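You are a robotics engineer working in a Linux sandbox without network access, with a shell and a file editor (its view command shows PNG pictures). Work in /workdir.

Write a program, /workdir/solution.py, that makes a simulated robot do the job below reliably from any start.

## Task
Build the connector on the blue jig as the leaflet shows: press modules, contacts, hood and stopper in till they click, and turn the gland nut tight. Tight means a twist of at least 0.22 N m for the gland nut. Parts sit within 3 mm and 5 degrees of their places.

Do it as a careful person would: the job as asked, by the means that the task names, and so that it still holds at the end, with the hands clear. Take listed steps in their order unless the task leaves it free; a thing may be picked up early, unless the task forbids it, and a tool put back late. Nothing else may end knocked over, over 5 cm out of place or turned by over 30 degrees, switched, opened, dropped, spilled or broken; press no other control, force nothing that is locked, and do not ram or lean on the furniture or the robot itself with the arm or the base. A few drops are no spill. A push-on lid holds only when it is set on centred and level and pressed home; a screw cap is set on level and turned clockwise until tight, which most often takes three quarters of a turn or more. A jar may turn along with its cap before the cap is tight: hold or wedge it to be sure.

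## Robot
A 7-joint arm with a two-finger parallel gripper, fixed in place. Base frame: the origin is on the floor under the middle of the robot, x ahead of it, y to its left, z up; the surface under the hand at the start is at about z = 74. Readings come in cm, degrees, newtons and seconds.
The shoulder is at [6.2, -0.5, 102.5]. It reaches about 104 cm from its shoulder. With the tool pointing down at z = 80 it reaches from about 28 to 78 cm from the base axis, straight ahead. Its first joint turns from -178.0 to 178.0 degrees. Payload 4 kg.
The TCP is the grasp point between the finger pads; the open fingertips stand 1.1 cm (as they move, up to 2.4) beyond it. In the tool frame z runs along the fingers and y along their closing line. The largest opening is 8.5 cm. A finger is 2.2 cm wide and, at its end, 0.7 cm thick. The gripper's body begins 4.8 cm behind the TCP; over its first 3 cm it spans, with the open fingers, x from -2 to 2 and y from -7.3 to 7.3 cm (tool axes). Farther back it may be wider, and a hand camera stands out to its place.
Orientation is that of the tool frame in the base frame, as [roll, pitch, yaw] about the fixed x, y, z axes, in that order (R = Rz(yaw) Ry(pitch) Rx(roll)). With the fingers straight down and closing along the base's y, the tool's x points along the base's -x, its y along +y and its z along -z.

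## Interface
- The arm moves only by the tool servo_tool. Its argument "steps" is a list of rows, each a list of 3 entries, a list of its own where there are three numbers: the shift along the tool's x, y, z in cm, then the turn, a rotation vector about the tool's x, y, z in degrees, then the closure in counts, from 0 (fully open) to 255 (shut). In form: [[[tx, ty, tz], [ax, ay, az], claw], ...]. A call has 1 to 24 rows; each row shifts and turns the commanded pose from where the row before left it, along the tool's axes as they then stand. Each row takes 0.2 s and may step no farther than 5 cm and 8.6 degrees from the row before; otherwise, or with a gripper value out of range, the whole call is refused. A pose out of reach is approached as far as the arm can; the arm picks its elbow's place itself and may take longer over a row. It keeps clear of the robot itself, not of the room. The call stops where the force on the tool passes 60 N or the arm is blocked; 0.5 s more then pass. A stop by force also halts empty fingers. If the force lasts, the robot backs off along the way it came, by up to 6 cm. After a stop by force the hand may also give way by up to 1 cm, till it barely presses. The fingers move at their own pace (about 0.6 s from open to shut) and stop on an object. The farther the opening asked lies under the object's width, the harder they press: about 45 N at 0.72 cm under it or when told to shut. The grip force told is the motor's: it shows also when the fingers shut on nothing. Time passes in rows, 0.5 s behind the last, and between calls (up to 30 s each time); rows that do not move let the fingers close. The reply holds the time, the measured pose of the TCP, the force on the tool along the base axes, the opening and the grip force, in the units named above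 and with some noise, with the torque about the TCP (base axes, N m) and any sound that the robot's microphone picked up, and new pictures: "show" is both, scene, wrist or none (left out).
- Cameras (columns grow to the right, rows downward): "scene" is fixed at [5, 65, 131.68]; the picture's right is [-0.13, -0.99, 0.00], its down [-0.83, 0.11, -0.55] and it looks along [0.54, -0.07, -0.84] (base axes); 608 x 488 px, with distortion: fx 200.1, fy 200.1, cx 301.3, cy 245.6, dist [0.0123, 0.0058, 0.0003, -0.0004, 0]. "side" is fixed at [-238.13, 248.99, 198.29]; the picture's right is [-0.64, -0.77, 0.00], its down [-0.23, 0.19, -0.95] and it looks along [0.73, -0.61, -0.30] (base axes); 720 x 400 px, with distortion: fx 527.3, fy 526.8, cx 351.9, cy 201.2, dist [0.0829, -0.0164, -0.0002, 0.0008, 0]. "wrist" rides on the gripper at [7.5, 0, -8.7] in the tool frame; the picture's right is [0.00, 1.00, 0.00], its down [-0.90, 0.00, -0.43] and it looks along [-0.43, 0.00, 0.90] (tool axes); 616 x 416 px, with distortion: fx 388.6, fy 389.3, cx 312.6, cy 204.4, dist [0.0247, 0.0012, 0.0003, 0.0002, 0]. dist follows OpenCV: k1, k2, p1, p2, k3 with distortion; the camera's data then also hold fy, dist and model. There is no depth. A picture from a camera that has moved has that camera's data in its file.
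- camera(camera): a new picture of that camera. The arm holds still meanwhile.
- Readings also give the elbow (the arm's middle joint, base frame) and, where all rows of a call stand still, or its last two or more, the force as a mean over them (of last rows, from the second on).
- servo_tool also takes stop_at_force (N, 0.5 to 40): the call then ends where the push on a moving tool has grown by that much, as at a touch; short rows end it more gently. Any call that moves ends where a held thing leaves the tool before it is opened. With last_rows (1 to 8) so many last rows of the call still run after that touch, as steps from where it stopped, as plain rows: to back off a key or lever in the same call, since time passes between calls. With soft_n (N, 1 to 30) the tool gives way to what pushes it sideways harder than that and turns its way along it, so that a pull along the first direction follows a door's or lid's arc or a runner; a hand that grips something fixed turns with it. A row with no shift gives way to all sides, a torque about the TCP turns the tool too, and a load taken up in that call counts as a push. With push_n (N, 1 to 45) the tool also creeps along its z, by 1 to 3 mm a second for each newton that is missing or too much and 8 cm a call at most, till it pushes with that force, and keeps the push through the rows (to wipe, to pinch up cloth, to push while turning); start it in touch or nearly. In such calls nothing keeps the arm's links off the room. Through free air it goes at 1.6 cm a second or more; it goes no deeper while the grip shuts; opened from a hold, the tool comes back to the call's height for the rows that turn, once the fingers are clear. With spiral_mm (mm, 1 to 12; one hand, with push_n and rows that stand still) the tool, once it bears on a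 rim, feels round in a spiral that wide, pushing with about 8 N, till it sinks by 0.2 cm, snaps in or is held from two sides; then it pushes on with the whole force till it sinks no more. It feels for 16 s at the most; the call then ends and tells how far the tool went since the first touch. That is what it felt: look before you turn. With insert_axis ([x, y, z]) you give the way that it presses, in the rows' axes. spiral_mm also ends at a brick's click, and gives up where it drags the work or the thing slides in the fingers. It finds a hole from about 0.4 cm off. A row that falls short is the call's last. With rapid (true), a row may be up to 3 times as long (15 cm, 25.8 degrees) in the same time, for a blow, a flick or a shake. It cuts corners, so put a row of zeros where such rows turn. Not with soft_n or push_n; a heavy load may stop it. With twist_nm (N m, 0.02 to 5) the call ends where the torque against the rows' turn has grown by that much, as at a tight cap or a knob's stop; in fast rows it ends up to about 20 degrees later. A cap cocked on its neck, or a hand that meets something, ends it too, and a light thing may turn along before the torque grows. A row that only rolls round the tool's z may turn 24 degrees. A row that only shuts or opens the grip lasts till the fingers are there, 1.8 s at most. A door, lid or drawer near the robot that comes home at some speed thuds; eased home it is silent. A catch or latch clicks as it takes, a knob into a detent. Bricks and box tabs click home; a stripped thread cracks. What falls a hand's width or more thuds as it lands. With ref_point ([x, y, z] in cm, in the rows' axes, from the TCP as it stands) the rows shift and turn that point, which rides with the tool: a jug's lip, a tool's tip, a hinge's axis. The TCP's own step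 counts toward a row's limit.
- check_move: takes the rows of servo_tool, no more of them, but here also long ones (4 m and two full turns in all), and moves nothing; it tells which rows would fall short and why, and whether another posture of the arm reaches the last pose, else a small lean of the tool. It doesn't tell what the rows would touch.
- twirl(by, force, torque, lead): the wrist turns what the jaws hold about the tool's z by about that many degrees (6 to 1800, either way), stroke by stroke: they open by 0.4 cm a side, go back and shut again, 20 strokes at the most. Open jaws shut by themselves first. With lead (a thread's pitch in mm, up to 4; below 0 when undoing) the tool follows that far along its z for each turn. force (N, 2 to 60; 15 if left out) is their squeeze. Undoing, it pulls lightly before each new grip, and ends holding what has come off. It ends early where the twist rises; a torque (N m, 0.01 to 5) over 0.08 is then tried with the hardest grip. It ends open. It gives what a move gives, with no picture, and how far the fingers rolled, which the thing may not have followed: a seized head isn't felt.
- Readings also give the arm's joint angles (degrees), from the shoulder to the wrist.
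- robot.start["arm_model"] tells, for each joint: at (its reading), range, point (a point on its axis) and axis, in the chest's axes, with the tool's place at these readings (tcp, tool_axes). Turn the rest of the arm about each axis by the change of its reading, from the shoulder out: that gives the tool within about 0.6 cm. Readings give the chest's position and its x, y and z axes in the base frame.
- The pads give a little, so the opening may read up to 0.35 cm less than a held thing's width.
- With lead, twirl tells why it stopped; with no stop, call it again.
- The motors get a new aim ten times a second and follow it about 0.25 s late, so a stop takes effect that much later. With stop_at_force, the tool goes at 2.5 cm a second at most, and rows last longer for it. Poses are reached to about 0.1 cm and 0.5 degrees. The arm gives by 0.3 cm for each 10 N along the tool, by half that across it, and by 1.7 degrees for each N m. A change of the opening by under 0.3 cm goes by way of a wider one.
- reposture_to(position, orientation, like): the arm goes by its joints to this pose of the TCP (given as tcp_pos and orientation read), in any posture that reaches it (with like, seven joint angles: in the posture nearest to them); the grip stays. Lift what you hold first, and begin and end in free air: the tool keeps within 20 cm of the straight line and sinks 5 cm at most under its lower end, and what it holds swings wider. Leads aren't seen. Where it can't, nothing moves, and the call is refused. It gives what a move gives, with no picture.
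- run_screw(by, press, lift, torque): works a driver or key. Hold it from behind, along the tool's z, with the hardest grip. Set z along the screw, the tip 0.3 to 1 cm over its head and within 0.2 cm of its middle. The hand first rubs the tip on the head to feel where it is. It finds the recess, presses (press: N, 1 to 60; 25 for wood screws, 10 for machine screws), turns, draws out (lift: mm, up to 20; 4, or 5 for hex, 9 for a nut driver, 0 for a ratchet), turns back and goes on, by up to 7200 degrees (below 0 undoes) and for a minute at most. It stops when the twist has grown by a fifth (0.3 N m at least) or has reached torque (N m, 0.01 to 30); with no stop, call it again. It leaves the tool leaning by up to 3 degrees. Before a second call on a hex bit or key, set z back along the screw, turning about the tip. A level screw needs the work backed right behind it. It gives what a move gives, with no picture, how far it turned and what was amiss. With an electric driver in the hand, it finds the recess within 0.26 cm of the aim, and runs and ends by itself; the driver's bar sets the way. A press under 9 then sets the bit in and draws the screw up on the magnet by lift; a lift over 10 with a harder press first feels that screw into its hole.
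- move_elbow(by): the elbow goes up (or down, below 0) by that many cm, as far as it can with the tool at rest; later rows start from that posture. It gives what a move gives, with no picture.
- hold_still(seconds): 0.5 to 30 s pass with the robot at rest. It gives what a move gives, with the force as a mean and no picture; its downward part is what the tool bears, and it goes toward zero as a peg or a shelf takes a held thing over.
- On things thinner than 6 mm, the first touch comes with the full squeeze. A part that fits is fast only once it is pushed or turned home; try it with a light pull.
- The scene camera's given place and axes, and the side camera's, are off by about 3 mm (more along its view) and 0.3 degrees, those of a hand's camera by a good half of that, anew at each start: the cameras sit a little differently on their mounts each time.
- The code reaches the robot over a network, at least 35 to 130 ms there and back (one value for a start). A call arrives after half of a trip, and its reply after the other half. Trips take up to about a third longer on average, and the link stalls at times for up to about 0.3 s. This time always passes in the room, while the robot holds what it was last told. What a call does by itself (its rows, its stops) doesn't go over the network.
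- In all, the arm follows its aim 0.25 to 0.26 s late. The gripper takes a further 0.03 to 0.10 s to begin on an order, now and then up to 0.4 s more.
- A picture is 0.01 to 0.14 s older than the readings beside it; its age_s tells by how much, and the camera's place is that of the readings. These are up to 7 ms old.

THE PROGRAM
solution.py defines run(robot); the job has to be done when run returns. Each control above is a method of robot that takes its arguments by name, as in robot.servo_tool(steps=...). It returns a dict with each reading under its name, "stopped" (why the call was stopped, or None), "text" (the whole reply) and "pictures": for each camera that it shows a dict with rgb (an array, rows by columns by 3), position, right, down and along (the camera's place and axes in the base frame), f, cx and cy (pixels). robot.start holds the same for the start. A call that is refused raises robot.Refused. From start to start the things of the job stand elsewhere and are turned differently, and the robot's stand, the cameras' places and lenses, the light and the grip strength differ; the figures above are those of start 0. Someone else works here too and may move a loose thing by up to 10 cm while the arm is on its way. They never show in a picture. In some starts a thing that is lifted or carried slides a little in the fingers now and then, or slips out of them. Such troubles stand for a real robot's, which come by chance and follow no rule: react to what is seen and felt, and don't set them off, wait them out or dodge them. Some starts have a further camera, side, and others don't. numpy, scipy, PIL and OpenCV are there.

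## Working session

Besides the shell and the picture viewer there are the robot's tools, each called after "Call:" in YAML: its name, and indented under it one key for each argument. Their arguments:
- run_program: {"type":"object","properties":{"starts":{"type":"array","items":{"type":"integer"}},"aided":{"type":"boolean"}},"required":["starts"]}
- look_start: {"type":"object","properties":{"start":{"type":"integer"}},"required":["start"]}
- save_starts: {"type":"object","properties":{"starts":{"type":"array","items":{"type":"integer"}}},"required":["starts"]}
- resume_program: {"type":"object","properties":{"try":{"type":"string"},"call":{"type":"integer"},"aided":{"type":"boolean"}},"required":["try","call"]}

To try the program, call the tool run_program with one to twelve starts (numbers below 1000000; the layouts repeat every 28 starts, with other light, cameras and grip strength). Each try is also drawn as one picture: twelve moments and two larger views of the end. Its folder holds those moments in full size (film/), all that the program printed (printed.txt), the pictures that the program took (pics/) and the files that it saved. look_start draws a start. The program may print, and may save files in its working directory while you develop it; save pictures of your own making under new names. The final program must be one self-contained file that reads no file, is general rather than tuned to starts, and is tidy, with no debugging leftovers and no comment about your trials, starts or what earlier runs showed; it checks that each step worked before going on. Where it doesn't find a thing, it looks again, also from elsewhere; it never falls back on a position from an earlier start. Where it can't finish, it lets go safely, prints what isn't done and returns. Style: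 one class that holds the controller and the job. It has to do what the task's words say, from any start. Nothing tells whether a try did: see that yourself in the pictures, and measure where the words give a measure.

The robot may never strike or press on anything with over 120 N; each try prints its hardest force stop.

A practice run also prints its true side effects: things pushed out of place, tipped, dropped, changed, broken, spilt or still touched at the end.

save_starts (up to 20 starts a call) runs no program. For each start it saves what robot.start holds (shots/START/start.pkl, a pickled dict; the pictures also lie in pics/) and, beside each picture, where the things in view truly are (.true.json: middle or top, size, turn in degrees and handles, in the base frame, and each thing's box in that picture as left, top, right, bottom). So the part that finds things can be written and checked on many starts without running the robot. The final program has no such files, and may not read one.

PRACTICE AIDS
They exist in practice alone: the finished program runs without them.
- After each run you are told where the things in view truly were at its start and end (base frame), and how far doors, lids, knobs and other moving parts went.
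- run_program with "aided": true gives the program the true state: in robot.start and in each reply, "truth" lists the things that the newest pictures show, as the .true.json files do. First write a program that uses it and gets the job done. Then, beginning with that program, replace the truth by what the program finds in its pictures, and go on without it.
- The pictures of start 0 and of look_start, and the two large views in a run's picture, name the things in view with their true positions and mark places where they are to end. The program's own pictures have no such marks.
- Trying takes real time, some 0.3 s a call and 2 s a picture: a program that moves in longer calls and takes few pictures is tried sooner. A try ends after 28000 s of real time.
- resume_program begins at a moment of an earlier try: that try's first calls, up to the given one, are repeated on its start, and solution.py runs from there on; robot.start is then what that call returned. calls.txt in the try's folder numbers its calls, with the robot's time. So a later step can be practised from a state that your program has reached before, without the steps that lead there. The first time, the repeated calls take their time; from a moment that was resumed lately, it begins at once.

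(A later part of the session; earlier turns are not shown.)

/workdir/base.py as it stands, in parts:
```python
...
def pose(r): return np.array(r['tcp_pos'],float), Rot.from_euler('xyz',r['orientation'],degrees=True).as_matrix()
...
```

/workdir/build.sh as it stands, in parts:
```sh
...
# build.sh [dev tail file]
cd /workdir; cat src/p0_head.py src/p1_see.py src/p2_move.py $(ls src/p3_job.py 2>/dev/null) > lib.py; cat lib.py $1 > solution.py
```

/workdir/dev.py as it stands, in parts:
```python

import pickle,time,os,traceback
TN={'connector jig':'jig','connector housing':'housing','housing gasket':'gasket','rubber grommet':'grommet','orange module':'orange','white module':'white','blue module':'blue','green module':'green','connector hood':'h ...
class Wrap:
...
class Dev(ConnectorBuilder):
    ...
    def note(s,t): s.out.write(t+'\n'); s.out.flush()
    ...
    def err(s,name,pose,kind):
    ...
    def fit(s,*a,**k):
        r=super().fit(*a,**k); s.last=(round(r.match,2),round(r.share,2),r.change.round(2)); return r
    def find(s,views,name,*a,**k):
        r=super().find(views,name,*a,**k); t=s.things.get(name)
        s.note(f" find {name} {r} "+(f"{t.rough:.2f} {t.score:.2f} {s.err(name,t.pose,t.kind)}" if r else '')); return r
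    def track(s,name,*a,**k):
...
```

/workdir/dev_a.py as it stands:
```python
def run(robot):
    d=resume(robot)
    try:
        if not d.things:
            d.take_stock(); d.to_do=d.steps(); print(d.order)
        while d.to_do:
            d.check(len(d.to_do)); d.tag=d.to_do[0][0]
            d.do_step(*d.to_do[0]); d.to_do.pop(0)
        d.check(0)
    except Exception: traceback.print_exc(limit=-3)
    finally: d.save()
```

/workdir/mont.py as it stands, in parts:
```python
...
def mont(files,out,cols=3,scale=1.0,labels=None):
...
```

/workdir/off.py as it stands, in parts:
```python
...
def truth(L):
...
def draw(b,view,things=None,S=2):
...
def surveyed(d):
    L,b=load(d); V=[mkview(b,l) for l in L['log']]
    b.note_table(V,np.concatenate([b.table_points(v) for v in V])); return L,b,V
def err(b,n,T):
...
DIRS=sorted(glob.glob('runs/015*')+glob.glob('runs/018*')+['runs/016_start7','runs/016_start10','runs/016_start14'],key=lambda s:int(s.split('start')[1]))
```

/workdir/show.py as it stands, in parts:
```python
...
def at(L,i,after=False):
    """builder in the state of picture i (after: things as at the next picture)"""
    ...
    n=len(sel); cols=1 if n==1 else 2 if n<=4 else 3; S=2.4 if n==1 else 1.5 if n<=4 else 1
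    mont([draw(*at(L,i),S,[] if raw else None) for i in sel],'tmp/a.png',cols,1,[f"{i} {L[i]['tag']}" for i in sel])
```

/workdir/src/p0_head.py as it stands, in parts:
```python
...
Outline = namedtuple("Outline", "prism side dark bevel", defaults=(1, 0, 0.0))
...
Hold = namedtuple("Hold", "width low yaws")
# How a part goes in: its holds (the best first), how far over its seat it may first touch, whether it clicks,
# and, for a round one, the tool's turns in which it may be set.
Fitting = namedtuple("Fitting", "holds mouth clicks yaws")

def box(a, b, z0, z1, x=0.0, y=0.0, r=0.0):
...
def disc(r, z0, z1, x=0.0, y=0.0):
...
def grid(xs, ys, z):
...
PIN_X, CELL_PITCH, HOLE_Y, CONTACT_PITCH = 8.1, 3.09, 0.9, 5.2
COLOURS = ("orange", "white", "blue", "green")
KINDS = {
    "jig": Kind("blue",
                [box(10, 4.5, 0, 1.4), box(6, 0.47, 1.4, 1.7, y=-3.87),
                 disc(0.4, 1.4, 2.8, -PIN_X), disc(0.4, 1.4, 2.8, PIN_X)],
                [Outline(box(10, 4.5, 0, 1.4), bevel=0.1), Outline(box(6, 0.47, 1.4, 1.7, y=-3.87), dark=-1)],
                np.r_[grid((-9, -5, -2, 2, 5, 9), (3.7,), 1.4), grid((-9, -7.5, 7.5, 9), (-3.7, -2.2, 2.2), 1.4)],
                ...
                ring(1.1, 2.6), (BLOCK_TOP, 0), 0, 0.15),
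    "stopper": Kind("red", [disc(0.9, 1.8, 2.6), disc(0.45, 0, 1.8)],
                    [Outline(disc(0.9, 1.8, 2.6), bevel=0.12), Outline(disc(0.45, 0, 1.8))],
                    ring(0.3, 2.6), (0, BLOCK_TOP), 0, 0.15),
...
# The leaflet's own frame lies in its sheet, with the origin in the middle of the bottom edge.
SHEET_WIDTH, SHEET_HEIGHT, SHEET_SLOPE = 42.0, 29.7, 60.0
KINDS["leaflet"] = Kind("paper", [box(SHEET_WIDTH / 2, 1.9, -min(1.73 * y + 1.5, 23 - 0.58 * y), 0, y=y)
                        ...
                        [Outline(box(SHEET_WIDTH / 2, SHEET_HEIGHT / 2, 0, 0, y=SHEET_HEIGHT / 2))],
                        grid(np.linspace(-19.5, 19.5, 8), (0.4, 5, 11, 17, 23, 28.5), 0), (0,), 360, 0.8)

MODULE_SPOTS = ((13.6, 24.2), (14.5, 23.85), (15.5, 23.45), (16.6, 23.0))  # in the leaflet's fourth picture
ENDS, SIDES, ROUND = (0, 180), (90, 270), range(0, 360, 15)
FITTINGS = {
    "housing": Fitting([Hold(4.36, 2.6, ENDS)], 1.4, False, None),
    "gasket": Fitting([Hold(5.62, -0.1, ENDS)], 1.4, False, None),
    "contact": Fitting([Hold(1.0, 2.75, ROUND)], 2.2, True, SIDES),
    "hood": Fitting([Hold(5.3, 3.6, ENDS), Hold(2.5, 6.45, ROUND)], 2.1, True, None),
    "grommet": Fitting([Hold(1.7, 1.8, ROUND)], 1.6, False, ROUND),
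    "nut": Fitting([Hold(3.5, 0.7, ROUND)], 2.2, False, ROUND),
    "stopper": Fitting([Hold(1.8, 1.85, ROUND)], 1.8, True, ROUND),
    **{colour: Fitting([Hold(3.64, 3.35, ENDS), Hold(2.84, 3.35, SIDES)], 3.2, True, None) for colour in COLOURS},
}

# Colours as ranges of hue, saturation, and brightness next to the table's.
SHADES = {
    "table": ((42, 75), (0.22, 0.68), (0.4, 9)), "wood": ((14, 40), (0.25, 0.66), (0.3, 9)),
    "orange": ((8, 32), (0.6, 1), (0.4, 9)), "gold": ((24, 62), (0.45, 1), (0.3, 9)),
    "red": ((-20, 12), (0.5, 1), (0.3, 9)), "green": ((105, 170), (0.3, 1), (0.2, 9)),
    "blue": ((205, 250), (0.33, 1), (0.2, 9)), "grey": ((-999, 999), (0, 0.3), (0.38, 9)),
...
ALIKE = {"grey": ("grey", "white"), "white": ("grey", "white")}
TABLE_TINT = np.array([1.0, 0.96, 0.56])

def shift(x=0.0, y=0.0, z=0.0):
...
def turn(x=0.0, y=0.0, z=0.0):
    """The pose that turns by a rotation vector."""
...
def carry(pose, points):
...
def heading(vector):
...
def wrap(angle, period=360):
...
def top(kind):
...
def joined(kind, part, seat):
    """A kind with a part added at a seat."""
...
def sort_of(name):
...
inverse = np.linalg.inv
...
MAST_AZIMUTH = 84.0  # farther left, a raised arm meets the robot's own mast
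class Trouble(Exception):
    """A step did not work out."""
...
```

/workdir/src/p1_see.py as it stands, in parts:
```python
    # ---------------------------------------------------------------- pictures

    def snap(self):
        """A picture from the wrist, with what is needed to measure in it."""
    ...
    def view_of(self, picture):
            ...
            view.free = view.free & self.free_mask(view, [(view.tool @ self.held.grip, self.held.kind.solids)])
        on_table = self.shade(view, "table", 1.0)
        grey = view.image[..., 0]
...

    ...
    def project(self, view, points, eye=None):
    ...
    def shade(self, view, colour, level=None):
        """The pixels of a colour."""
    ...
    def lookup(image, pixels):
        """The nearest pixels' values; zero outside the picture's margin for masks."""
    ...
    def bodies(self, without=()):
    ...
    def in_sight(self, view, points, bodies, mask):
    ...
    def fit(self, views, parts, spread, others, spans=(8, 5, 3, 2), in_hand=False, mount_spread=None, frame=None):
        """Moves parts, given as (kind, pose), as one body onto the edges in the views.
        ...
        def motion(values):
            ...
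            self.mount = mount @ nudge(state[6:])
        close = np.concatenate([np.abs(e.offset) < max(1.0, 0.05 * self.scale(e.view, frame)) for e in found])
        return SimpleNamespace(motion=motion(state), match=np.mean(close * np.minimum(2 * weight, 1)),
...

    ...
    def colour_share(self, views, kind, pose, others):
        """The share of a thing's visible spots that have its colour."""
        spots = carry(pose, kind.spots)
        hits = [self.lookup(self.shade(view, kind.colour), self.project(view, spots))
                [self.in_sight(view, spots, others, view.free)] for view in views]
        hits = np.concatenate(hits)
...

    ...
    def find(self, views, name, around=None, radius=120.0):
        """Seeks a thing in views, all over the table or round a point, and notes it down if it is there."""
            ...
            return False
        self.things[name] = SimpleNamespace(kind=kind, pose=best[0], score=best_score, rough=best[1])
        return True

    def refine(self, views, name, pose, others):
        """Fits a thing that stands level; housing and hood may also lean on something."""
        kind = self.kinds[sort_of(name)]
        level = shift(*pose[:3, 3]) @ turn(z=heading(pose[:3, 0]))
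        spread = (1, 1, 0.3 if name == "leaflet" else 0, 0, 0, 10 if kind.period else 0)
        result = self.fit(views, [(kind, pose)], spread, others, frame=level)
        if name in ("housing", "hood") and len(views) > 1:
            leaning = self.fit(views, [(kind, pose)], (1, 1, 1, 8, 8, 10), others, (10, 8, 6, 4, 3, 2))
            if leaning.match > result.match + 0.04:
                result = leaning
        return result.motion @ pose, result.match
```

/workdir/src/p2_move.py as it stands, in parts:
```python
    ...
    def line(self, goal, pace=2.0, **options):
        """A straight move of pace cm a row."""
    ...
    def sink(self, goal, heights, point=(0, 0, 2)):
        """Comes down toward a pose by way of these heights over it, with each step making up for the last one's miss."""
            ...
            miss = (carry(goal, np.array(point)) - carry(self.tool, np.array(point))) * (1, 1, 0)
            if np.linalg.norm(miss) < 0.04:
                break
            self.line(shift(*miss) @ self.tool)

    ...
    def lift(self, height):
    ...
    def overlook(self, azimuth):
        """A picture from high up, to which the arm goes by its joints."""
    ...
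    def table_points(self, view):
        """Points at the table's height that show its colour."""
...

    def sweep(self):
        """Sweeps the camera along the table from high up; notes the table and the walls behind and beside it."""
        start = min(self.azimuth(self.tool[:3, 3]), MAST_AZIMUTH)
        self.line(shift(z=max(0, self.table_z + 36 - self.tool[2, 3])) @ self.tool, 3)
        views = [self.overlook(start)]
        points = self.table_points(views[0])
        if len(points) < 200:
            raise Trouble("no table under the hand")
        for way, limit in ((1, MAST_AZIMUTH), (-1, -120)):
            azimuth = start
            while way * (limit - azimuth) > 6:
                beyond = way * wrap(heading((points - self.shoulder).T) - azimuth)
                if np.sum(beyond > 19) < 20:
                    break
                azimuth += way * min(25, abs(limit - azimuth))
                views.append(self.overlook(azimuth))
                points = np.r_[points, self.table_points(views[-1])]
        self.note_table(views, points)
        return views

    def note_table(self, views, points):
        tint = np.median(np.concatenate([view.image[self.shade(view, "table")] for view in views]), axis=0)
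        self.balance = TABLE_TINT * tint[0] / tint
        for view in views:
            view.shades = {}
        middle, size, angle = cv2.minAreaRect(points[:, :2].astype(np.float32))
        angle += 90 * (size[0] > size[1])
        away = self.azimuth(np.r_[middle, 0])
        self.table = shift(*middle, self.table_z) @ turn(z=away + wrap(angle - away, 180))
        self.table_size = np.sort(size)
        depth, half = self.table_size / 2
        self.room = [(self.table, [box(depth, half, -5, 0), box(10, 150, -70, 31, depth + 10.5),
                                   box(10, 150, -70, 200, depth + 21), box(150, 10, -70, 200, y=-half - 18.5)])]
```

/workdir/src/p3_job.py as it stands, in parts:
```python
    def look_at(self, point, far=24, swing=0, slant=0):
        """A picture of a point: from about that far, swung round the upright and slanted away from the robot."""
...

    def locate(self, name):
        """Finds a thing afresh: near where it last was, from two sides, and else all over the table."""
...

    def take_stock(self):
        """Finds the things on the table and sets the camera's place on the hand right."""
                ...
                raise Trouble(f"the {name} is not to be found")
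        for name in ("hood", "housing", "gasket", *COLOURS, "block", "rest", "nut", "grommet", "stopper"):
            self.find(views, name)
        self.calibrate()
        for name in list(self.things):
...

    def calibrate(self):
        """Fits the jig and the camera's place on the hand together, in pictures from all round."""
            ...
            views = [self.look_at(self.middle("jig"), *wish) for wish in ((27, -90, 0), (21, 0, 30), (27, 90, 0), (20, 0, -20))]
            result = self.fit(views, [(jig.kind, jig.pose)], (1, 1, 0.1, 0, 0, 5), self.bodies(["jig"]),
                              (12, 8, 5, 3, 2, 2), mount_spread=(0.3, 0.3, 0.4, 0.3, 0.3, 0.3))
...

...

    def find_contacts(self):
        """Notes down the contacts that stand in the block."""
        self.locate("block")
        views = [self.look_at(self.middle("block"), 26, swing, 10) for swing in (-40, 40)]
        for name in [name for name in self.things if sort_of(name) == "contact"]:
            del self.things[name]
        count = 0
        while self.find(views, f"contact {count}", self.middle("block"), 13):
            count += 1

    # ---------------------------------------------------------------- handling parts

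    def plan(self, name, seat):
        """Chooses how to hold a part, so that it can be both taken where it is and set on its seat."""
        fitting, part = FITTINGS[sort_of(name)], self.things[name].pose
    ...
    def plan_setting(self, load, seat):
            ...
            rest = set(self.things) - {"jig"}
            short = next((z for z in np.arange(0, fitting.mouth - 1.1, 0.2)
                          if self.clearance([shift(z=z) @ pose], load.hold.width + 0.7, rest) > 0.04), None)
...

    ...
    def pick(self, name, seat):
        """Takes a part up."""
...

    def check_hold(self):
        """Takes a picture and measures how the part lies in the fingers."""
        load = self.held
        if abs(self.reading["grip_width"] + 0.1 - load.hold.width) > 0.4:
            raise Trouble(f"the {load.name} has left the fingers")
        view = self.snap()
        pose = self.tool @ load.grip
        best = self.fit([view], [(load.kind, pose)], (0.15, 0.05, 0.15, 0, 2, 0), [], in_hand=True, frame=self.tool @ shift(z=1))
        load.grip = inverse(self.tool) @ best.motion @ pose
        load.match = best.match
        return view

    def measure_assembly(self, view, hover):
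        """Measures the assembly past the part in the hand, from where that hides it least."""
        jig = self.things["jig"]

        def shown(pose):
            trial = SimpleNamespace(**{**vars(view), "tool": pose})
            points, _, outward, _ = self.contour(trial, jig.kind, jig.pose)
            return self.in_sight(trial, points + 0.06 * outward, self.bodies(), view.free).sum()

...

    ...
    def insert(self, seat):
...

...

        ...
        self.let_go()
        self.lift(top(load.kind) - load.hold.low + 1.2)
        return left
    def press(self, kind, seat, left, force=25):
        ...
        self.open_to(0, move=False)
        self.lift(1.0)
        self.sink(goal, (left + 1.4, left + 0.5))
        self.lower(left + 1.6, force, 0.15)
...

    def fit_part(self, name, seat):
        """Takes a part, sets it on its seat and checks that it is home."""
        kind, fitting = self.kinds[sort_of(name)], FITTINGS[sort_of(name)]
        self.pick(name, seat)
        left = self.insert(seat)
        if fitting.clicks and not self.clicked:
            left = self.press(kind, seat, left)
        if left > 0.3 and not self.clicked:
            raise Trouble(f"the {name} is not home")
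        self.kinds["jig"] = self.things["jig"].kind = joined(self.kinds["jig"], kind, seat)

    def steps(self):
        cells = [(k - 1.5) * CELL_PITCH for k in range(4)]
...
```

```bash
cd /workdir && python - <<'E'
import re
def sub(f,a,b,n=1):
    s=open(f).read(); assert a in s,(f,a); open(f,'w').write(s.replace(a,b) if n==0 else s.replace(a,b,n))
H,S,M,J=['src/'+x for x in ('p0_head.py','p1_see.py','p2_move.py','p3_job.py')]
sub(H,'''    "table": ((42, 75), (0.22, 0.68), (0.4, 9)), "wood": ((14, 40), (0.25, 0.66), (0.3, 9)),
    "orange": ((8, 32), (0.6, 1), (0.4, 9)), "gold": ((24, 62), (0.45, 1), (0.3, 9)),
''','''    "yellow": ((40, 75), (0.22, 0.6), (0, 9)), "table": ((41, 60), (0.28, 0.55), (0, 9)),
    "wood": ((18, 40), (0.28, 0.6), (0.25, 9)), "orange": ((10, 32), (0.58, 1), (0.4, 9)),
    "gold": ((15, 70), (0.12, 1), (0.2, 9)),
''')
sub(H,'np.array([1.0, 0.96, 0.56])','np.array([1.0, 0.926, 0.61])')
sub(H,'(0.4, 5, 11, 17, 23, 28.5), 0), (0,), 360','(0.4, 5, 11, 17, 23, 28.5), 0), (0.6,), 360')
sub(H,'''[disc(0.9, 1.8, 2.6), disc(0.45, 0, 1.8)],
                    [Outline(disc(0.9, 1.8, 2.6), bevel=0.12), Outline(disc(0.45, 0, 1.8))],''','''[disc(0.9, 1.4, 2.6), disc(0.45, 0, 1.4)],
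                    [Outline(disc(0.9, 1.4, 2.6), bevel=0.12), Outline(disc(0.45, 0, 1.4))],''')
s=open(H).read(); a=s.index('FITTINGS = {'); b=s.index('# Colours as')
s=s[:a]+'''FITTINGS = {
    "housing": Fitting([Hold(5.4, 0.9, ENDS), Hold(4.36, 2.6, ENDS)], 1.4, 1.2, False, None),
    "gasket": Fitting([Hold(5.62, -0.7, ENDS), Hold(5.62, 0.2, ENDS)], 1.4, 0.6, False, None),
    "contact": Fitting([Hold(1.0, 2.45, ROUND)], 2.2, 1.2, True, SIDES),
    "hood": Fitting([Hold(5.3, 3.0, ENDS), Hold(5.3, 4.2, ENDS), Hold(2.5, 6.5, ROUND)], 2.1, 2.0, True, None),
    "grommet": Fitting([Hold(1.7, 0.9, ROUND)], 1.6, 0.7, False, ROUND),
    "nut": Fitting([Hold(3.5, 0.4, ROUND)], 2.2, 1.2, False, ROUND),
    "stopper": Fitting([Hold(1.8, 1.0, ROUND)], 1.4, 0.7, True, ROUND),
    **{colour: Fitting([Hold(3.64, 2.2, ENDS), Hold(2.84, 2.8, SIDES)], 3.2, 1.1, True, None) for colour in COLOURS},
}

'''+s[b:]; open(H,'w').write(s)
sub(H,'''# How a part goes in: its holds (the best first), how far over its seat it may first touch, whether it clicks,
# and, for a round one, the tool's turns in which it may be set.
Fitting = namedtuple("Fitting", "holds mouth clicks yaws")''','''# How a part goes in: its holds (the best first), how far over its seat it may first touch, how much farther it has
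# to go before it stands by itself, whether it clicks, and, for a round one, the tool's turns in which it may be set.
Fitting = namedtuple("Fitting", "holds mouth entry clicks yaws")''')
sub(J,'np.arange(0, fitting.mouth - 1.1, 0.2)','np.arange(0, fitting.mouth - fitting.entry + 0.01, 0.1)')
# table and balance once
s=open(M).read(); a=s.index('    def sweep(self):')
s=s[:a]+'''    def sweep(self):
        """Sweeps the camera along the table from high up."""
        start = min(self.azimuth(self.tool[:3, 3]), MAST_AZIMUTH)
        self.line(shift(z=max(0, self.table_z + 36 - self.tool[2, 3])) @ self.tool, 3)
        views = [self.overlook(start)]
        if self.table is None:
            self.set_balance(views, "yellow")
        points = self.table_points(views[0])
        if len(points) < 200:
            raise Trouble("no table under the hand")
        for way, limit in ((1, MAST_AZIMUTH), (-1, -120)):
            azimuth = start
            while way * (limit - azimuth) > 6:
                beyond = way * wrap(heading((points - self.shoulder).T) - azimuth)
                if np.sum(beyond > 19) < 20:
                    break
                azimuth += way * min(25, abs(limit - azimuth))
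                views.append(self.overlook(azimuth))
                points = np.r_[points, self.table_points(views[-1])]
        if self.table is None:
            self.set_balance(views, "table")
            self.note_table(points)
        return views

    def set_balance(self, views, colour):
        """Takes the colour cast out of the pictures, by the table's colour."""
        tint = np.median(np.concatenate([view.image[self.shade(view, colour)] for view in views]), axis=0)
        self.balance = TABLE_TINT * tint[0] / tint
        for view in views:
            view.shades = {}

    def note_table(self, points):
        """Notes down the table and the walls behind and beside it."""
        middle, size, angle = cv2.minAreaRect(points[:, :2].astype(np.float32))
        angle += 90 * (size[0] > size[1])
        away = self.azimuth(np.r_[middle, 0])
        self.table = shift(*middle, self.table_z) @ turn(z=away + wrap(angle - away, 180))
        self.table_size = np.sort(size)
        depth, half = self.table_size / 2
        self.room = [(self.table, [box(depth, half, -5, 0), box(10, 150, -70, 31, depth + 10.5),
                                   box(10, 150, -70, 200, depth + 21), box(150, 10, -70, 200, y=-half - 18.5)])]

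'''; open(M,'w').write(s)
sub(S,'on_table = self.shade(view, "table", 1.0)','on_table = self.shade(view, "yellow", 1.0)')
sub(S,'max(1.0, 0.05 * self.scale','max(1.0, 0.08 * self.scale')
sub(S,'''        hits = [self.lookup(self.shade(view, kind.colour), self.project(view, spots))
                [self.in_sight(view, spots, others, view.free)] for view in views]''','''        hits = [self.lookup(self.shade(view, kind.colour), self.project(view, spots))
                [self.in_sight(view, spots, others + [(pose, kind.solids)], view.free)] for view in views]''')
sub(M,'''            if np.linalg.norm(miss) < 0.04:
                break
            self.line(shift(*miss) @ self.tool)''','''            if np.linalg.norm(miss) < 0.05:
                break
            self.line(shift(*0.6 * miss) @ self.tool)''')
sub('off.py','b.note_table(V,np.concatenate([b.table_points(v) for v in V]))','b.set_balance(V[:1],"yellow"); P=np.concatenate([b.table_points(v) for v in V]); b.set_balance(V,"table"); b.note_table(P)')
sub(J,'''        for name in ("hood", "housing", "gasket", *COLOURS, "block", "rest", "nut", "grommet", "stopper"):
            self.find(views, name)
''','''        self.find_parts(views)
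''')
sub(J,'''    def calibrate(self):''','''    def find_parts(self, views):
        """Seeks the parts, and the wooden stands where the parts that belong on them are."""
        for stand, names in (("rest", ("hood", "housing", "gasket")), ("block", COLOURS)):
            places = [self.middle(name) for name in names if self.find(views, name)]
            if places:
                self.find(views, stand, np.median(places, axis=0), 14)
        for name in ("nut", "grommet", "stopper"):
            self.find(views, name)

    def calibrate(self):''')
sub(J,'(1, 1, 0.1, 0, 0, 5)','(1, 1, 0.04, 0, 0, 5)')
E
cat > t5.py <<'E'
from off import *
for d in DIRS:
    if len(sys.argv)>1 and d.split('start')[1] not in sys.argv[1:]: continue
    L,b,V=surveyed(d); T=truth(L); out=[]; t0=time.time()
    b.find(V,'leaflet'); b.find(V,'jig'); b.find_parts(V)
    for n in ['leaflet','jig','block','rest','hood','housing','gasket','orange','blue','green','white','nut','grommet','stopper']:
        out.append(f"{n[:4]}:{err(b,n,T)}({b.things[n].score:.2f})" if n in b.things else f"{n}:NONE")
    print(d[5:],b.table_size.round(),' '.join(out),f"{time.time()-t0:.0f}s",flush=True)
    mont([draw(b,v) for v in V],'tmp/a.png',3,.55)
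E
./build.sh "dev.py dev_a.py"; (python t5.py 0 1 2 3 5 6 7 8 > tmp/o1.txt 2>&1 &  python t5.py 9 10 14 16 22 23 24 27 > tmp/o2.txt 2>&1; wait); cat tmp/o1.txt tmp/o2.txt
```

```text
015_start0 [ 45. 100.] leaf:noT(0.47) jig:0.3,0.0/0(0.78) bloc:noT(0.80) rest:noT(0.65) hood:noT(0.70) hous:0.5,0.2/-0(0.62) gask:0.4,0.0/-0(0.80) oran:0.3,0.0/1(0.82) blue:0.3,0.0/-1(0.80) gree:0.3,0.0/-1(0.86) whit:0.3,0.0/-0(0.81) nut:noT(0.59) grom:0.3,0.0/0(0.95) stop:noT(0.85) 36s
018_start1 [ 46. 100.] leaf:0.3/-0(0.87) jig:0.1,0.0/-0(0.87) bloc:noT(0.85) rest:noT(0.57) hood:0.2,-0.2/0(0.83) hous:0.1,-0.2/-1(0.78) gask:0.2,0.0/0(0.88) oran:0.3,0.0/-1(0.93) blue:0.2,0.0/-1(1.00) gree:0.3,0.0/-1(0.83) whit:0.3,0.0/-0(0.89) nut:0.5,-2.7/0(1.00) grom:0.3,0.0/0(1.00) stop:0.4,0.0/0(0.83) 37s
018_start2 [ 45. 100.] leaf:0.1/-1(0.49) jig:0.3,0.0/0(0.79) bloc:noT(0.51) rest:0.6,0.0/-0(0.70) hood:0.3,-0.5/0(0.85) hous:0.3,-0.5/-0(0.87) gask:0.2,0.0/0(0.79) oran:0.1,0.0/1(0.74) blue:0.2,0.0/-0(0.60) gree:0.2,0.0/-0(0.58) whit:0.1,0.0/-3(0.59) nut:0.1,0.0/0(0.50) grom:0.2,0.0/0(0.56) stop:noT(0.73) 30s
015_start3 [ 46. 100.] leaf:noT(0.72) jig:0.5,0.0/0(0.70) bloc:noT(0.67) rest:noT(0.69) hood:noT(0.87) hous:0.6,-0.6/-0(0.81) gask:0.5,0.0/0(0.89) oran:0.7,0.0/-0(0.77) blue:0.6,0.0/-0(0.61) gree:0.7,0.0/0(0.76) whit:0.6,0.0/-0(0.76) nut:noT(0.57) grom:0.6,0.0/0(0.83) stop:noT(0.94) 30s
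018_start5 [ 45. 100.] leaf:0.5/0(0.46) jig:0.3,0.0/0(0.79) bloc:noT(0.90) rest:noT(0.51) hood:0.4,-0.4/-2(0.68) hous:0.4,0.1/-0(0.77) gask:0.4,0.0/-1(0.97) oran:0.4,0.0/-0(0.89) blue:0.4,0.0/-1(0.98) gree:0.4,0.0/-0(0.94) whit:0.3,0.0/-1(0.78) nut:0.4,0.0/0(0.73) grom:0.3,0.0/0(0.85) stop:noT(0.78) 27s
015_start6 [ 45. 100.] leaf:noT(0.77) jig:0.1,0.0/0(0.83) bloc:noT(0.73) rest:0.1,0.0/-0(0.61) hood:0.2,-0.5/0(0.84) hous:0.1,-0.6/-0(0.86) gask:0.1,0.0/0(0.89) oran:0.1,0.0/-1(0.73) blue:0.1,0.0/-0(0.88) gree:0.0,0.0/-1(0.74) whit:0.1,0.0/-1(0.73) nut:0.0,0.0/0(0.65) grom:0.1,0.0/0(0.66) stop:0.1,0.0/0(0.74) 29s
016_start7 [ 46. 100.] leaf:noT(0.68) jig:0.2,0.0/-0(0.81) bloc:noT(0.82) rest:noT(0.73) hood:noT(0.89) hous:0.3,-0.0/-1(0.90) gask:0.2,0.0/-0(0.95) oran:0.3,0.0/-0(0.86) blue:0.3,0.0/-0(0.95) gree:0.3,0.0/0(0.93) whit:0.4,0.0/0(0.89) nut:noT(0.79) grom:0.3,0.0/0(1.00) stop:noT(1.00) 40s
018_start8 [ 45. 100.] leaf:0.2/-0(0.64) jig:0.3,0.0/1(0.71) bloc:0.4,-0.2/0(0.67) rest:0.3,0.0/-0(0.74) hood:0.4,-0.4/0(0.76) hous:0.4,-0.3/-0(0.89) gask:0.3,0.0/-1(0.93) oran:0.3,0.0/-4(0.70) blue:0.3,0.0/0(0.68) gree:0.4,0.0/-1(0.68) whit:0.3,0.0/0(0.83) nut:0.2,0.0/0(0.58) grom:0.3,0.0/0(1.00) stop:0.4,0.0/0(0.78) 36s
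015_start9 [ 45. 100.] leaf:0.3/0(0.74) jig:0.3,0.0/0(0.82) bloc:noT(0.81) rest:noT(0.63) hood:0.2,0.0/1(0.84) hous:0.2,-0.1/0(0.86) gask:0.2,0.0/0(0.95) oran:0.2,0.0/-3(0.88) blue:0.2,0.0/-1(0.91) gree:0.2,0.0/-1(0.86) whit:0.2,0.0/-1(0.78) nut:0.2,0.0/0(0.75) grom:0.3,0.0/0(0.95) stop:noT(0.97) 37s
016_start10 [ 45. 100.] leaf:noT(0.81) jig:0.1,0.0/-0(0.89) bloc:0.2,-0.2/-1(0.58) rest:noT(0.73) hood:0.3,-0.2/-0(0.78) hous:0.2,-0.4/0(0.80) gask:0.2,0.0/0(0.74) oran:0.2,0.0/0(0.92) blue:0.2,0.0/-1(0.93) gree:0.2,0.0/1(0.92) whit:0.2,0.0/0(0.82) nut:0.1,0.0/0(0.71) grom:0.3,0.0/0(0.95) stop:0.1,0.0/0(0.95) 40s
016_start14 [ 45. 100.] leaf:0.3/0(0.72) jig:0.1,0.0/-0(0.77) bloc:noT(0.65) rest:noT(0.81) hood:0.1,0.0/0(0.87) hous:0.2,0.1/-0(0.86) gask:0.1,0.0/0(0.81) oran:0.2,0.0/1(0.82) blue:0.3,0.0/2(0.99) gree:0.2,0.0/1(0.85) whit:0.2,0.0/1(0.85) nut:0.1,0.0/0(0.68) grom:0.1,0.0/0(0.89) stop:0.2,0.0/0(0.98) 27s
018_start16 [ 45. 100.] leaf:noT(0.90) jig:0.1,0.0/0(0.80) bloc:noT(0.64) rest:noT(0.61) hood:0.2,0.3/-0(0.84) hous:0.1,0.1/-0(0.84) gask:0.0,0.0/-0(0.96) oran:0.1,0.0/1(0.89) blue:0.1,0.0/0(0.99) gree:0.1,0.0/0(0.88) whit:0.1,0.0/1(0.81) nut:0.2,0.0/0(0.82) grom:0.0,0.0/0(1.00) stop:noT(0.97) 32s
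018_start22 [ 45. 101.] leaf:0.1/0(0.78) jig:0.5,0.0/0(0.84) bloc:noT(0.77) rest:0.4,0.0/-0(0.85) hood:0.1,-0.5/1(0.87) hous:0.4,-0.4/0(0.82) gask:0.4,0.0/-0(0.95) oran:0.4,0.0/1(0.77) blue:0.5,0.0/-2(0.94) gree:0.5,0.0/-1(0.92) whit:0.5,0.0/-0(0.80) nut:0.4,0.0/-0(0.71) grom:0.5,0.0/-0(0.83) stop:noT(1.00) 28s
018_start23 [ 45. 100.] leaf:0.0/-0(0.57) jig:0.2,0.0/-0(0.82) bloc:noT(0.65) rest:noT(0.76) hood:0.3,-0.3/-0(0.86) hous:0.4,-0.5/0(0.94) gask:0.3,0.0/0(0.85) oran:0.2,0.0/-0(0.83) blue:0.2,0.0/-0(0.87) gree:0.2,0.0/1(0.88) whit:0.2,0.0/0(0.80) nut:0.1,0.0/0(0.78) grom:0.1,0.0/0(0.88) stop:noT(0.92) 31s
018_start24 [ 45. 100.] leaf:noT(0.64) jig:0.1,0.0/0(0.90) bloc:noT(0.79) rest:noT(0.73) hood:noT(0.85) hous:0.0,-0.2/0(0.87) gask:0.0,0.0/0(0.96) oran:0.1,0.0/1(0.99) blue:0.0,0.0/-0(0.90) gree:0.1,0.0/1(0.81) whit:0.1,0.0/-0(0.88) nut:noT(1.00) grom:0.1,0.0/0(0.96) stop:noT(1.00) 41s
018_start27 [ 45. 100.] leaf:0.3/-1(0.54) jig:0.2,0.0/-0(0.94) bloc:noT(0.54) rest:0.3,0.0/-1(0.44) hood:0.1,0.0/-0(0.77) hous:0.1,-0.0/-0(0.68) gask:0.2,0.0/-0(0.83) oran:0.3,0.0/-1(0.73) blue:0.3,0.0/-0(0.81) gree:0.3,0.0/-0(0.90) whit:0.3,0.0/1(0.80) nut:0.2,0.0/0(0.62) grom:0.3,0.0/0(0.93) stop:0.2,0.0/0(0.79) 32s
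```

```bash
cd /workdir && cat > t11.py <<'E'
from off import *
for d in DIRS:
    L,b,V=surveyed(d); b.find(V,'leaflet'); t=b.things['leaflet']
    near=[v for v in V if b.lookup(v.free,b.project(v,carry(t.pose,t.kind.spots))).mean()>.3]
    m=b.fit(near,[(t.kind,t.pose)],np.zeros(6),[],spans=())
    r=b.fit(near,[(t.kind,t.pose)],(1,1,1,3,0,3),[],spans=(12,8,5,3,2))
    p=r.motion@t.pose
    print(d[5:],len(near),round(t.score,2),'match',round(m.match,2),'col',round(b.colour_share(near,t.kind,t.pose,[]),2),'free',round(r.match,2),r.change.round(1),'z',(t.pose[2,3]-74).round(2),(p[2,3]-74).round(2))
    if d.endswith('start5') or d.endswith('start0'): mont([draw(b,v) for v in near],'tmp/a%s.png'%d[-1],2,.7)
E
python t11.py
```

```text
015_start0 4 0.47 match 0.53 col 0.89 free 0.59 [-0.2  0.1  0.5 -0.6  0.   0.2] z 0.23 0.58
018_start1 2 0.87 match 0.97 col 0.91 free 0.97 [-0.  -0.   0.  -0.2  0.  -0. ] z 0.89 0.86
018_start2 3 0.49 match 0.6 col 0.83 free 0.65 [ 0.1 -0.2  0.1 -0.4  0.   0.5] z 0.64 0.55
015_start3 3 0.72 match 0.79 col 0.91 free 0.78 [ 0.  -0.2 -0.1  0.6  0.   0.1] z 0.48 0.27
018_start5 3 0.46 match 0.53 col 0.87 free 0.79 [-0.  -0.1  0.2 -1.2  0.  -0.1] z 0.87 0.87
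015_start6 3 0.77 match 0.89 col 0.87 free 0.98 [ 0.   0.1  0.1 -0.6  0.   0.1] z 0.44 0.54
016_start7 3 0.68 match 0.77 col 0.88 free 0.81 [-0.  -0.1  0.1 -0.4  0.  -0.1] z 0.94 0.93
018_start8 3 0.64 match 0.74 col 0.87 free 0.76 [ 0.1  0.2  0.2 -0.6  0.   0.2] z 0.39 0.65
015_start9 3 0.74 match 0.86 col 0.87 free 0.95 [-0.  -0.1 -0.1 -0.5  0.   0. ] z 0.88 0.75
016_start10 3 0.81 match 0.91 col 0.89 free 0.95 [-0.  -0.1  0.1 -0.4  0.  -0. ] z 0.98 0.98
016_start14 3 0.72 match 0.82 col 0.88 free 0.97 [-0.  -0.   0.1 -0.5  0.  -0. ] z 1.06 1.08
018_start16 3 0.9 match 0.98 col 0.92 free 0.97 [ 0.  -0.   0.1 -0.3  0.   0. ] z 0.99 0.99
018_start22 2 0.78 match 0.92 col 0.85 free 0.95 [ 0.  -0.1 -0.  -0.2  0.   0. ] z 0.88 0.82
018_start23 3 0.57 match 0.66 col 0.86 free 0.85 [ 0.  -0.   0.2 -0.5  0.   0.1] z 0.58 0.64
018_start24 2 0.64 match 0.75 col 0.86 free 1.0 [-0.  -0.1  0.1 -0.5  0.   0. ] z 0.78 0.74
018_start27 3 0.54 match 0.59 col 0.92 free 0.79 [-0.1  0.7  1.  -1.2  0.   1.2] z -0.12 0.96
```

```bash
cd /workdir && python - <<'E'
def sub(f,a,b,n=1):
    s=open(f).read(); assert a in s,(f,a); open(f,'w').write(s.replace(a,b) if n==0 else s.replace(a,b,n))
def swap(f,a,b,new):
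    s=open(f).read(); i=s.index(a); j=s.index(b,i+1) if b else len(s); open(f,'w').write(s[:i]+new+s[j:])
open('ed.py','w').write('''def sub(f,a,b,n=1):
    s=open(f).read(); assert a in s,(f,a); open(f,'w').write(s.replace(a,b) if n==0 else s.replace(a,b,n))
def swap(f,a,b,new):
    s=open(f).read(); i=s.index(a); j=s.index(b,i+1) if b else len(s); open(f,'w').write(s[:i]+new+s[j:])
H,S,M,J=['src/'+x for x in ('p0_head.py','p1_see.py','p2_move.py','p3_job.py')]
''')
H,S,M,J=['src/'+x for x in ('p0_head.py','p1_see.py','p2_move.py','p3_job.py')]
sub(H,'42.0, 29.7, 60.0','42.0, 29.7, 59.4'); sub(H,'(0.6,), 360','(0.85,), 360')
swap(S,'    def refine(self',None,'''    def refine(self, views, name, pose, others):
        """Fits a thing that stands level; housing and hood may also lean on something."""
        kind = self.kinds[sort_of(name)]
        level = shift(*pose[:3, 3]) @ turn(z=heading(pose[:3, 0]))
        spread = (1, 1, 0.3 if name == "leaflet" else 0, 0, 0, 10 if kind.period else 0)
        result = self.fit(views, [(kind, pose)], spread, others, (13, 8, 5, 3, 2)[kind.step < 0.5:], frame=level)
        if name in ("housing", "hood") and len(views) > 1:
            leaning = self.fit(views, [(kind, pose)], (1, 1, 1, 8, 8, 10), others, (13, 10, 8, 6, 4, 3, 2))
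            if leaning.match > result.match + 0.04 and np.linalg.norm(leaning.change[3:5]) > 1.5:
                result = leaning
        return result.motion @ pose, result.match

''')
swap(J,'    def locate(self','    def take_stock','''    def looks(self, name):
        """Near pictures of a thing where it is taken to be; of a big one from two sides."""
        wishes = [(27, -50, 20), (27, 50, -10)] if self.things[name].kind.spots.max() > 5 else [(22, 0, 0)]
        return [self.look_at(self.middle(name), *wish) for wish in wishes]

    def locate(self, name):
        """Finds a thing afresh: where it last was, else round there, else all over the table."""
        for stage in range(3):
            if stage == 0 and name in self.things:
                point, views = self.middle(name), self.looks(name)
                found = self.find(views, name, point, 14)
                if found and np.linalg.norm(self.middle(name) - point) < 3:
                    return views
            elif stage == 1 and name in self.things:
                found = self.find([self.look_at(point, 38, swing, 15) for swing in (60, -60)], name, point, 16)
            else:
                found = stage == 2 and self.find(self.sweep(), name)
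            if found:
                views = self.looks(name)
                if self.find(views, name, self.middle(name), 4):
                    return views
        self.things.pop(name, None)
        raise Trouble(f"the {name} is not to be found")

''')
swap(J,'    def find_contacts','    # ------','''    def find_contacts(self):
        """Notes down the contacts that stand in the block's holes."""
        views = self.locate("block")
        for name in [name for name in self.things if sort_of(name) == "contact"]:
            del self.things[name]
        kind, line = KINDS["contact"], (np.arange(4) - 1.5) * CONTACT_PITCH
        for k, hole in enumerate(grid(line, line, kind.levels[0])):
            pose, others = self.things["block"].pose @ shift(*hole), self.bodies()
            result = self.fit(views, [(kind, pose)], (0.3, 0.3, 0, 0, 0, 0), others)
            self.note(f"cell {k} {result.match:.2f} {result.share:.2f} {result.change[:2].round(2)} {self.colour_share(views, kind, result.motion @ pose, others):.2f}")
            if result.match > 0.6 and result.share > 0.5:
                self.things[f"contact {k}"] = SimpleNamespace(kind=kind, pose=result.motion @ pose)

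''')
swap(J,'    def check_hold','    def measure_assembly','''    def check_hold(self):
        """Takes a picture and measures how the part lies in the fingers, where it may have slid."""
        load = self.held
        if self.reading["grip_width"] < 0.7 * load.hold.width - 0.2:
            raise Trouble(f"the {load.name} has left the fingers")
        view = self.snap()
        frame, best = self.tool @ shift(z=1), None
        for drop, spin in [(0, 0), *product((0.4, 0.8, 1.2, 1.6, 2.0), (0, -7, 7))]:
            pose = shift(z=-drop) @ frame @ turn(y=spin) @ inverse(frame) @ self.tool @ load.grip
            result = self.fit([view], [(load.kind, pose)], (0.2, 0.05, 0.3, 0, 4, 0), [], in_hand=True, frame=frame)
            if not best or result.match > best[0] + 0.02:
                best = result.match, result.motion @ pose
            if best[0] > 0.85:
                break
        load.grip = inverse(self.tool) @ best[1]
        self.last = best[0], drop, (inverse(load.grip) @ inverse(load.hand))[:3, 3].round(2)
        return view

''')
swap(J,'    def fit_part','    def steps','''    def fit_part(self, name, seat):
        """Takes a part, sets it on its seat and checks that it is home."""
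        kind, fitting = self.kinds[sort_of(name)], FITTINGS[sort_of(name)]
        self.pick(name, seat)
        left = self.insert(seat)
        if fitting.clicks or name == "grommet":
            left = self.press(kind, seat, left, 22 if fitting.clicks else 10)
        self.kinds["jig"] = self.things["jig"].kind = joined(self.kinds["jig"], kind, seat)

''')
sub(J,'''        self.lift(1.0)
        self.sink(goal, (left + 1.4, left + 0.5))''','''        self.lift(0.8)
        self.sink(goal, (left + 1.4, left + 0.7))''')
sub(J,'self.lift(top(load.kind) - load.hold.low + 1.2)','self.lift(top(load.kind) - load.hold.low + 1.0)')
sub('dev.py',"{t.rough:.2f} {t.score:.2f}","{t.score:.2f}")
sub(S,'score=best_score, rough=best[1]','score=best_score')
sub('dev.py',"s.last=(round(r.match,2),round(r.share,2),r.change.round(2))","s.last=f'm{r.match:.2f} s{r.share:.2f} {r.change.round(2)}'")
sub('dev.py','import pickle,time,os,traceback','import pickle,time,os,traceback\nnp.set_printoptions(legacy="1.25",suppress=True)')
E
./build.sh "dev.py dev_a.py"; python -c "import solution"; python t11.py | awk '{print $1,$3}' | tr '\n' ' '
```

```text
015_start0 0.65 018_start1 0.82 018_start2 0.49 015_start3 0.68 018_start5 0.69 015_start6 0.57 016_start7 0.72 018_start8 0.67 015_start9 0.83 016_start10 0.85 016_start14 0.84 018_start16 0.85 018_start22 0.76 018_start23 0.47 018_start24 0.86 018_start27 0.43 
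```

Call:
run_program:
  starts: [2]
  aided: true

```text
start 2: the program ran to its end; ended at 121 s after 32 calls; force stops 0; side effects: none; picture: runs/020_start2/film.png
truly, at the start (base frame, cm): connector jig middle [30.6, 32.9, 75.4], turned 18.0 degrees; connector housing middle [72.2, 8.5, 78.1], turned -36.0 degrees; housing gasket middle [67.2, 1.6, 76.5], turned -36.0 degrees; orange module middle [29.0, 65.6, 79.0], turned -89.0 degrees; white module middle [25.0, 69.8, 79.0], turned -49.0 degrees; blue module middle [35.3, 58.1, 79.0], turned -49.0 degrees; green module middle [28.4, 55.5, 79.0], turned -135.0 degrees; connector hood middle [77.3, 15.5, 80.2], turned -36.0 degrees; gland nut middle [26.2, 60.5, 78.0], turned -49.0 degrees; connector shell rest middle [72.2, 8.5, 75.1], turned -36.0 degrees; connector leaflet middle [54.4, 40.2, 87.3], turned -45.0 degrees
truly, at the end (base frame, cm): connector jig middle [30.6, 32.9, 75.4], turned 18.0 degrees; connector housing middle [72.2, 8.5, 78.1], turned -36.0 degrees; orange module middle [29.0, 65.6, 79.0], turned -89.0 degrees; white module middle [25.0, 69.8, 79.0], turned -49.0 degrees; blue module middle [35.3, 58.1, 79.0], turned -49.0 degrees; green module middle [28.4, 55.5, 79.0], turned -135.0 degrees; connector hood middle [77.3, 15.5, 80.2], turned -36.0 degrees; gland nut middle [26.2, 60.5, 78.0], turned -49.0 degrees; connector leaflet middle [54.4, 40.2, 87.3], turned -45.0 degrees; connector shell rest middle [72.2, 8.5, 75.1], turned -36.0 degrees
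Traceback (most recent call last):
  File "solution.py", line 1221, in run
    d.take_stock(); d.to_do=d.steps(); print(d.order)
    ~~~~~~~~~~~~^^
  File "solution.py", line 873, in take_stock
    self.order = self.read_leaflet(views)
                 ~~~~~~~~~~~~~~~~~^^^^^^^
  File "solution.py", line 915, in read_leaflet
    raise Trouble("the leaflet cannot be read")
<run_path>.Trouble: the leaflet cannot be read
```

```bash
cd /workdir && grep -v '^  #' runs/020_start2/trace.txt | grep -v ' pic ' | tail -32 && cat > t12.py <<'E'
import sys; sys.argv=['x']; exec(open('show.py').read().split("if __name__")[0])
L=load('020'); ims=[]
b,_=at(L,len(L)-1); t=b.things['leaflet']
for i,l in enumerate(L):
    if 'overlook' in l['tag'] or 'read_' in l['tag']:
        b.tool=l['tool']; b.reading=l['reading']; v=b.view_of(l['pic'])
        if b.lookup(v.free,b.project(v,carry(t.pose,np.array([[15,23,0.]])))).all():
            xs,ys=np.meshgrid(np.arange(-23,23,.06),np.arange(32,-2,-.06)); P=b.project(v,carry(t.pose,np.stack([xs,ys,0*xs],-1))).astype(np.float32)
            im=cv2.remap(v.picture['rgb'][...,::-1].copy(),P,None,cv2.INTER_CUBIC)
            f=lambda x,y:(int((x+23)/.06),int((32-y)/.06))
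            cv2.rectangle(im,f(-21,29.7),f(21,0),(255,0,255),1)
            for s in MODULE_SPOTS: cv2.circle(im,f(*s),3,(0,0,255),-1)
            ims.append(im)
print(len(ims)); mont(ims[:4],'tmp/a.png',2,1)
E
python t12.py
```

```text
 find leaflet True 0.48 [48.24 33.89 75.68]
 find jig True 0.65 [30.58 33.26 75.4 ] err [-0.02  0.36  0.  ] yaw 0.1 tilt 0.0/0
 find hood True 0.68 [77.34 15.44 80.23] err [ 0.04 -0.06  0.03] yaw 0.5 tilt 0.0/0
 find housing True 0.75 [72.33  8.53 78.1 ] err [0.13 0.03 0.  ] yaw -0.2 tilt 0.0/0
 find gasket True 0.86 [67.37  1.61 76.55] err [0.17 0.01 0.05] yaw 0.0 tilt 0.0/0
 find rest True 0.69 [72.7   8.82 75.1 ]
 find orange True 0.79 [28.99 65.71 79.  ] err [-0.01  0.11  0.  ] yaw 1.3 tilt 0.0/0
 find white True 0.70 [25.03 69.96 79.  ] err [0.03 0.16 0.  ] yaw -1.9 tilt 0.0/0
 find blue True 0.61 [35.28 58.27 79.  ] err [-0.02  0.17  0.  ] yaw -0.4 tilt 0.0/0
 find green True 0.61 [28.49 55.7  79.  ] err [0.09 0.2  0.  ] yaw -0.8 tilt 0.0/0
 find block True 0.51 [24.23 59.1  75.35]
 find nut True 0.51 [26.25 60.63 78.  ] err [0.05 0.13 0.  ] yaw 0.0 tilt 0.0/0
 find grommet True 0.60 [21.16 66.64 78.05]
 find stopper True 0.75 [11.27 41.69 75.3 ]
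 find jig True 0.61 [30.38 32.92 75.4 ] err [-0.22  0.02  0.  ] yaw 0.1 tilt 0.0/0
 calib m0.90 s1.00 [ 0.16 -0.02 -0.05  0.    0.    0.01] mount [ 7.6  -0.01 -9.13] [-0.1   0.03 -0.01] z 73.95 [30.54 32.95 75.35] err [-0.06  0.05 -0.05] yaw 0.1 tilt 0.0/0
 find leaflet True 0.59 [48.   33.85 76.11]
 find hood True 0.73 [77.23 15.45 80.18] err [-0.07 -0.05 -0.02] yaw 0.0 tilt 0.0/0
 find housing True 0.73 [72.18  8.51 78.05] err [-0.02  0.01 -0.05] yaw 0.1 tilt 0.0/0
 find gasket True 0.76 [67.2   1.56 76.5 ]
 find rest True 0.72 [72.47  8.9  75.05]
 find orange True 0.95 [28.96 65.59 78.95] err [-0.04 -0.01 -0.05] yaw 0.3 tilt 0.0/0
 find white True 0.83 [24.98 69.87 78.95] err [-0.02  0.07 -0.05] yaw 1.4 tilt 0.0/0
 find blue True 0.94 [35.28 58.09 78.95] err [-0.02 -0.01 -0.05] yaw 0.2 tilt 0.0/0
 find green True 0.85 [28.35 55.52 78.95] err [-0.05  0.02 -0.05] yaw -0.8 tilt 0.0/0
 find block True 0.75 [24.25 58.79 75.3 ] err [-0.05 -0.01 -0.3 ] yaw 0.3 tilt 0.0/0
 find nut True 0.73 [26.22 60.53 77.95] err [ 0.02  0.03 -0.05] yaw 0.0 tilt 0.0/0
 find grommet True 0.94 [21.1 66.4 78. ]
 find stopper True 0.86 [11.13 41.42 75.25]
5
```

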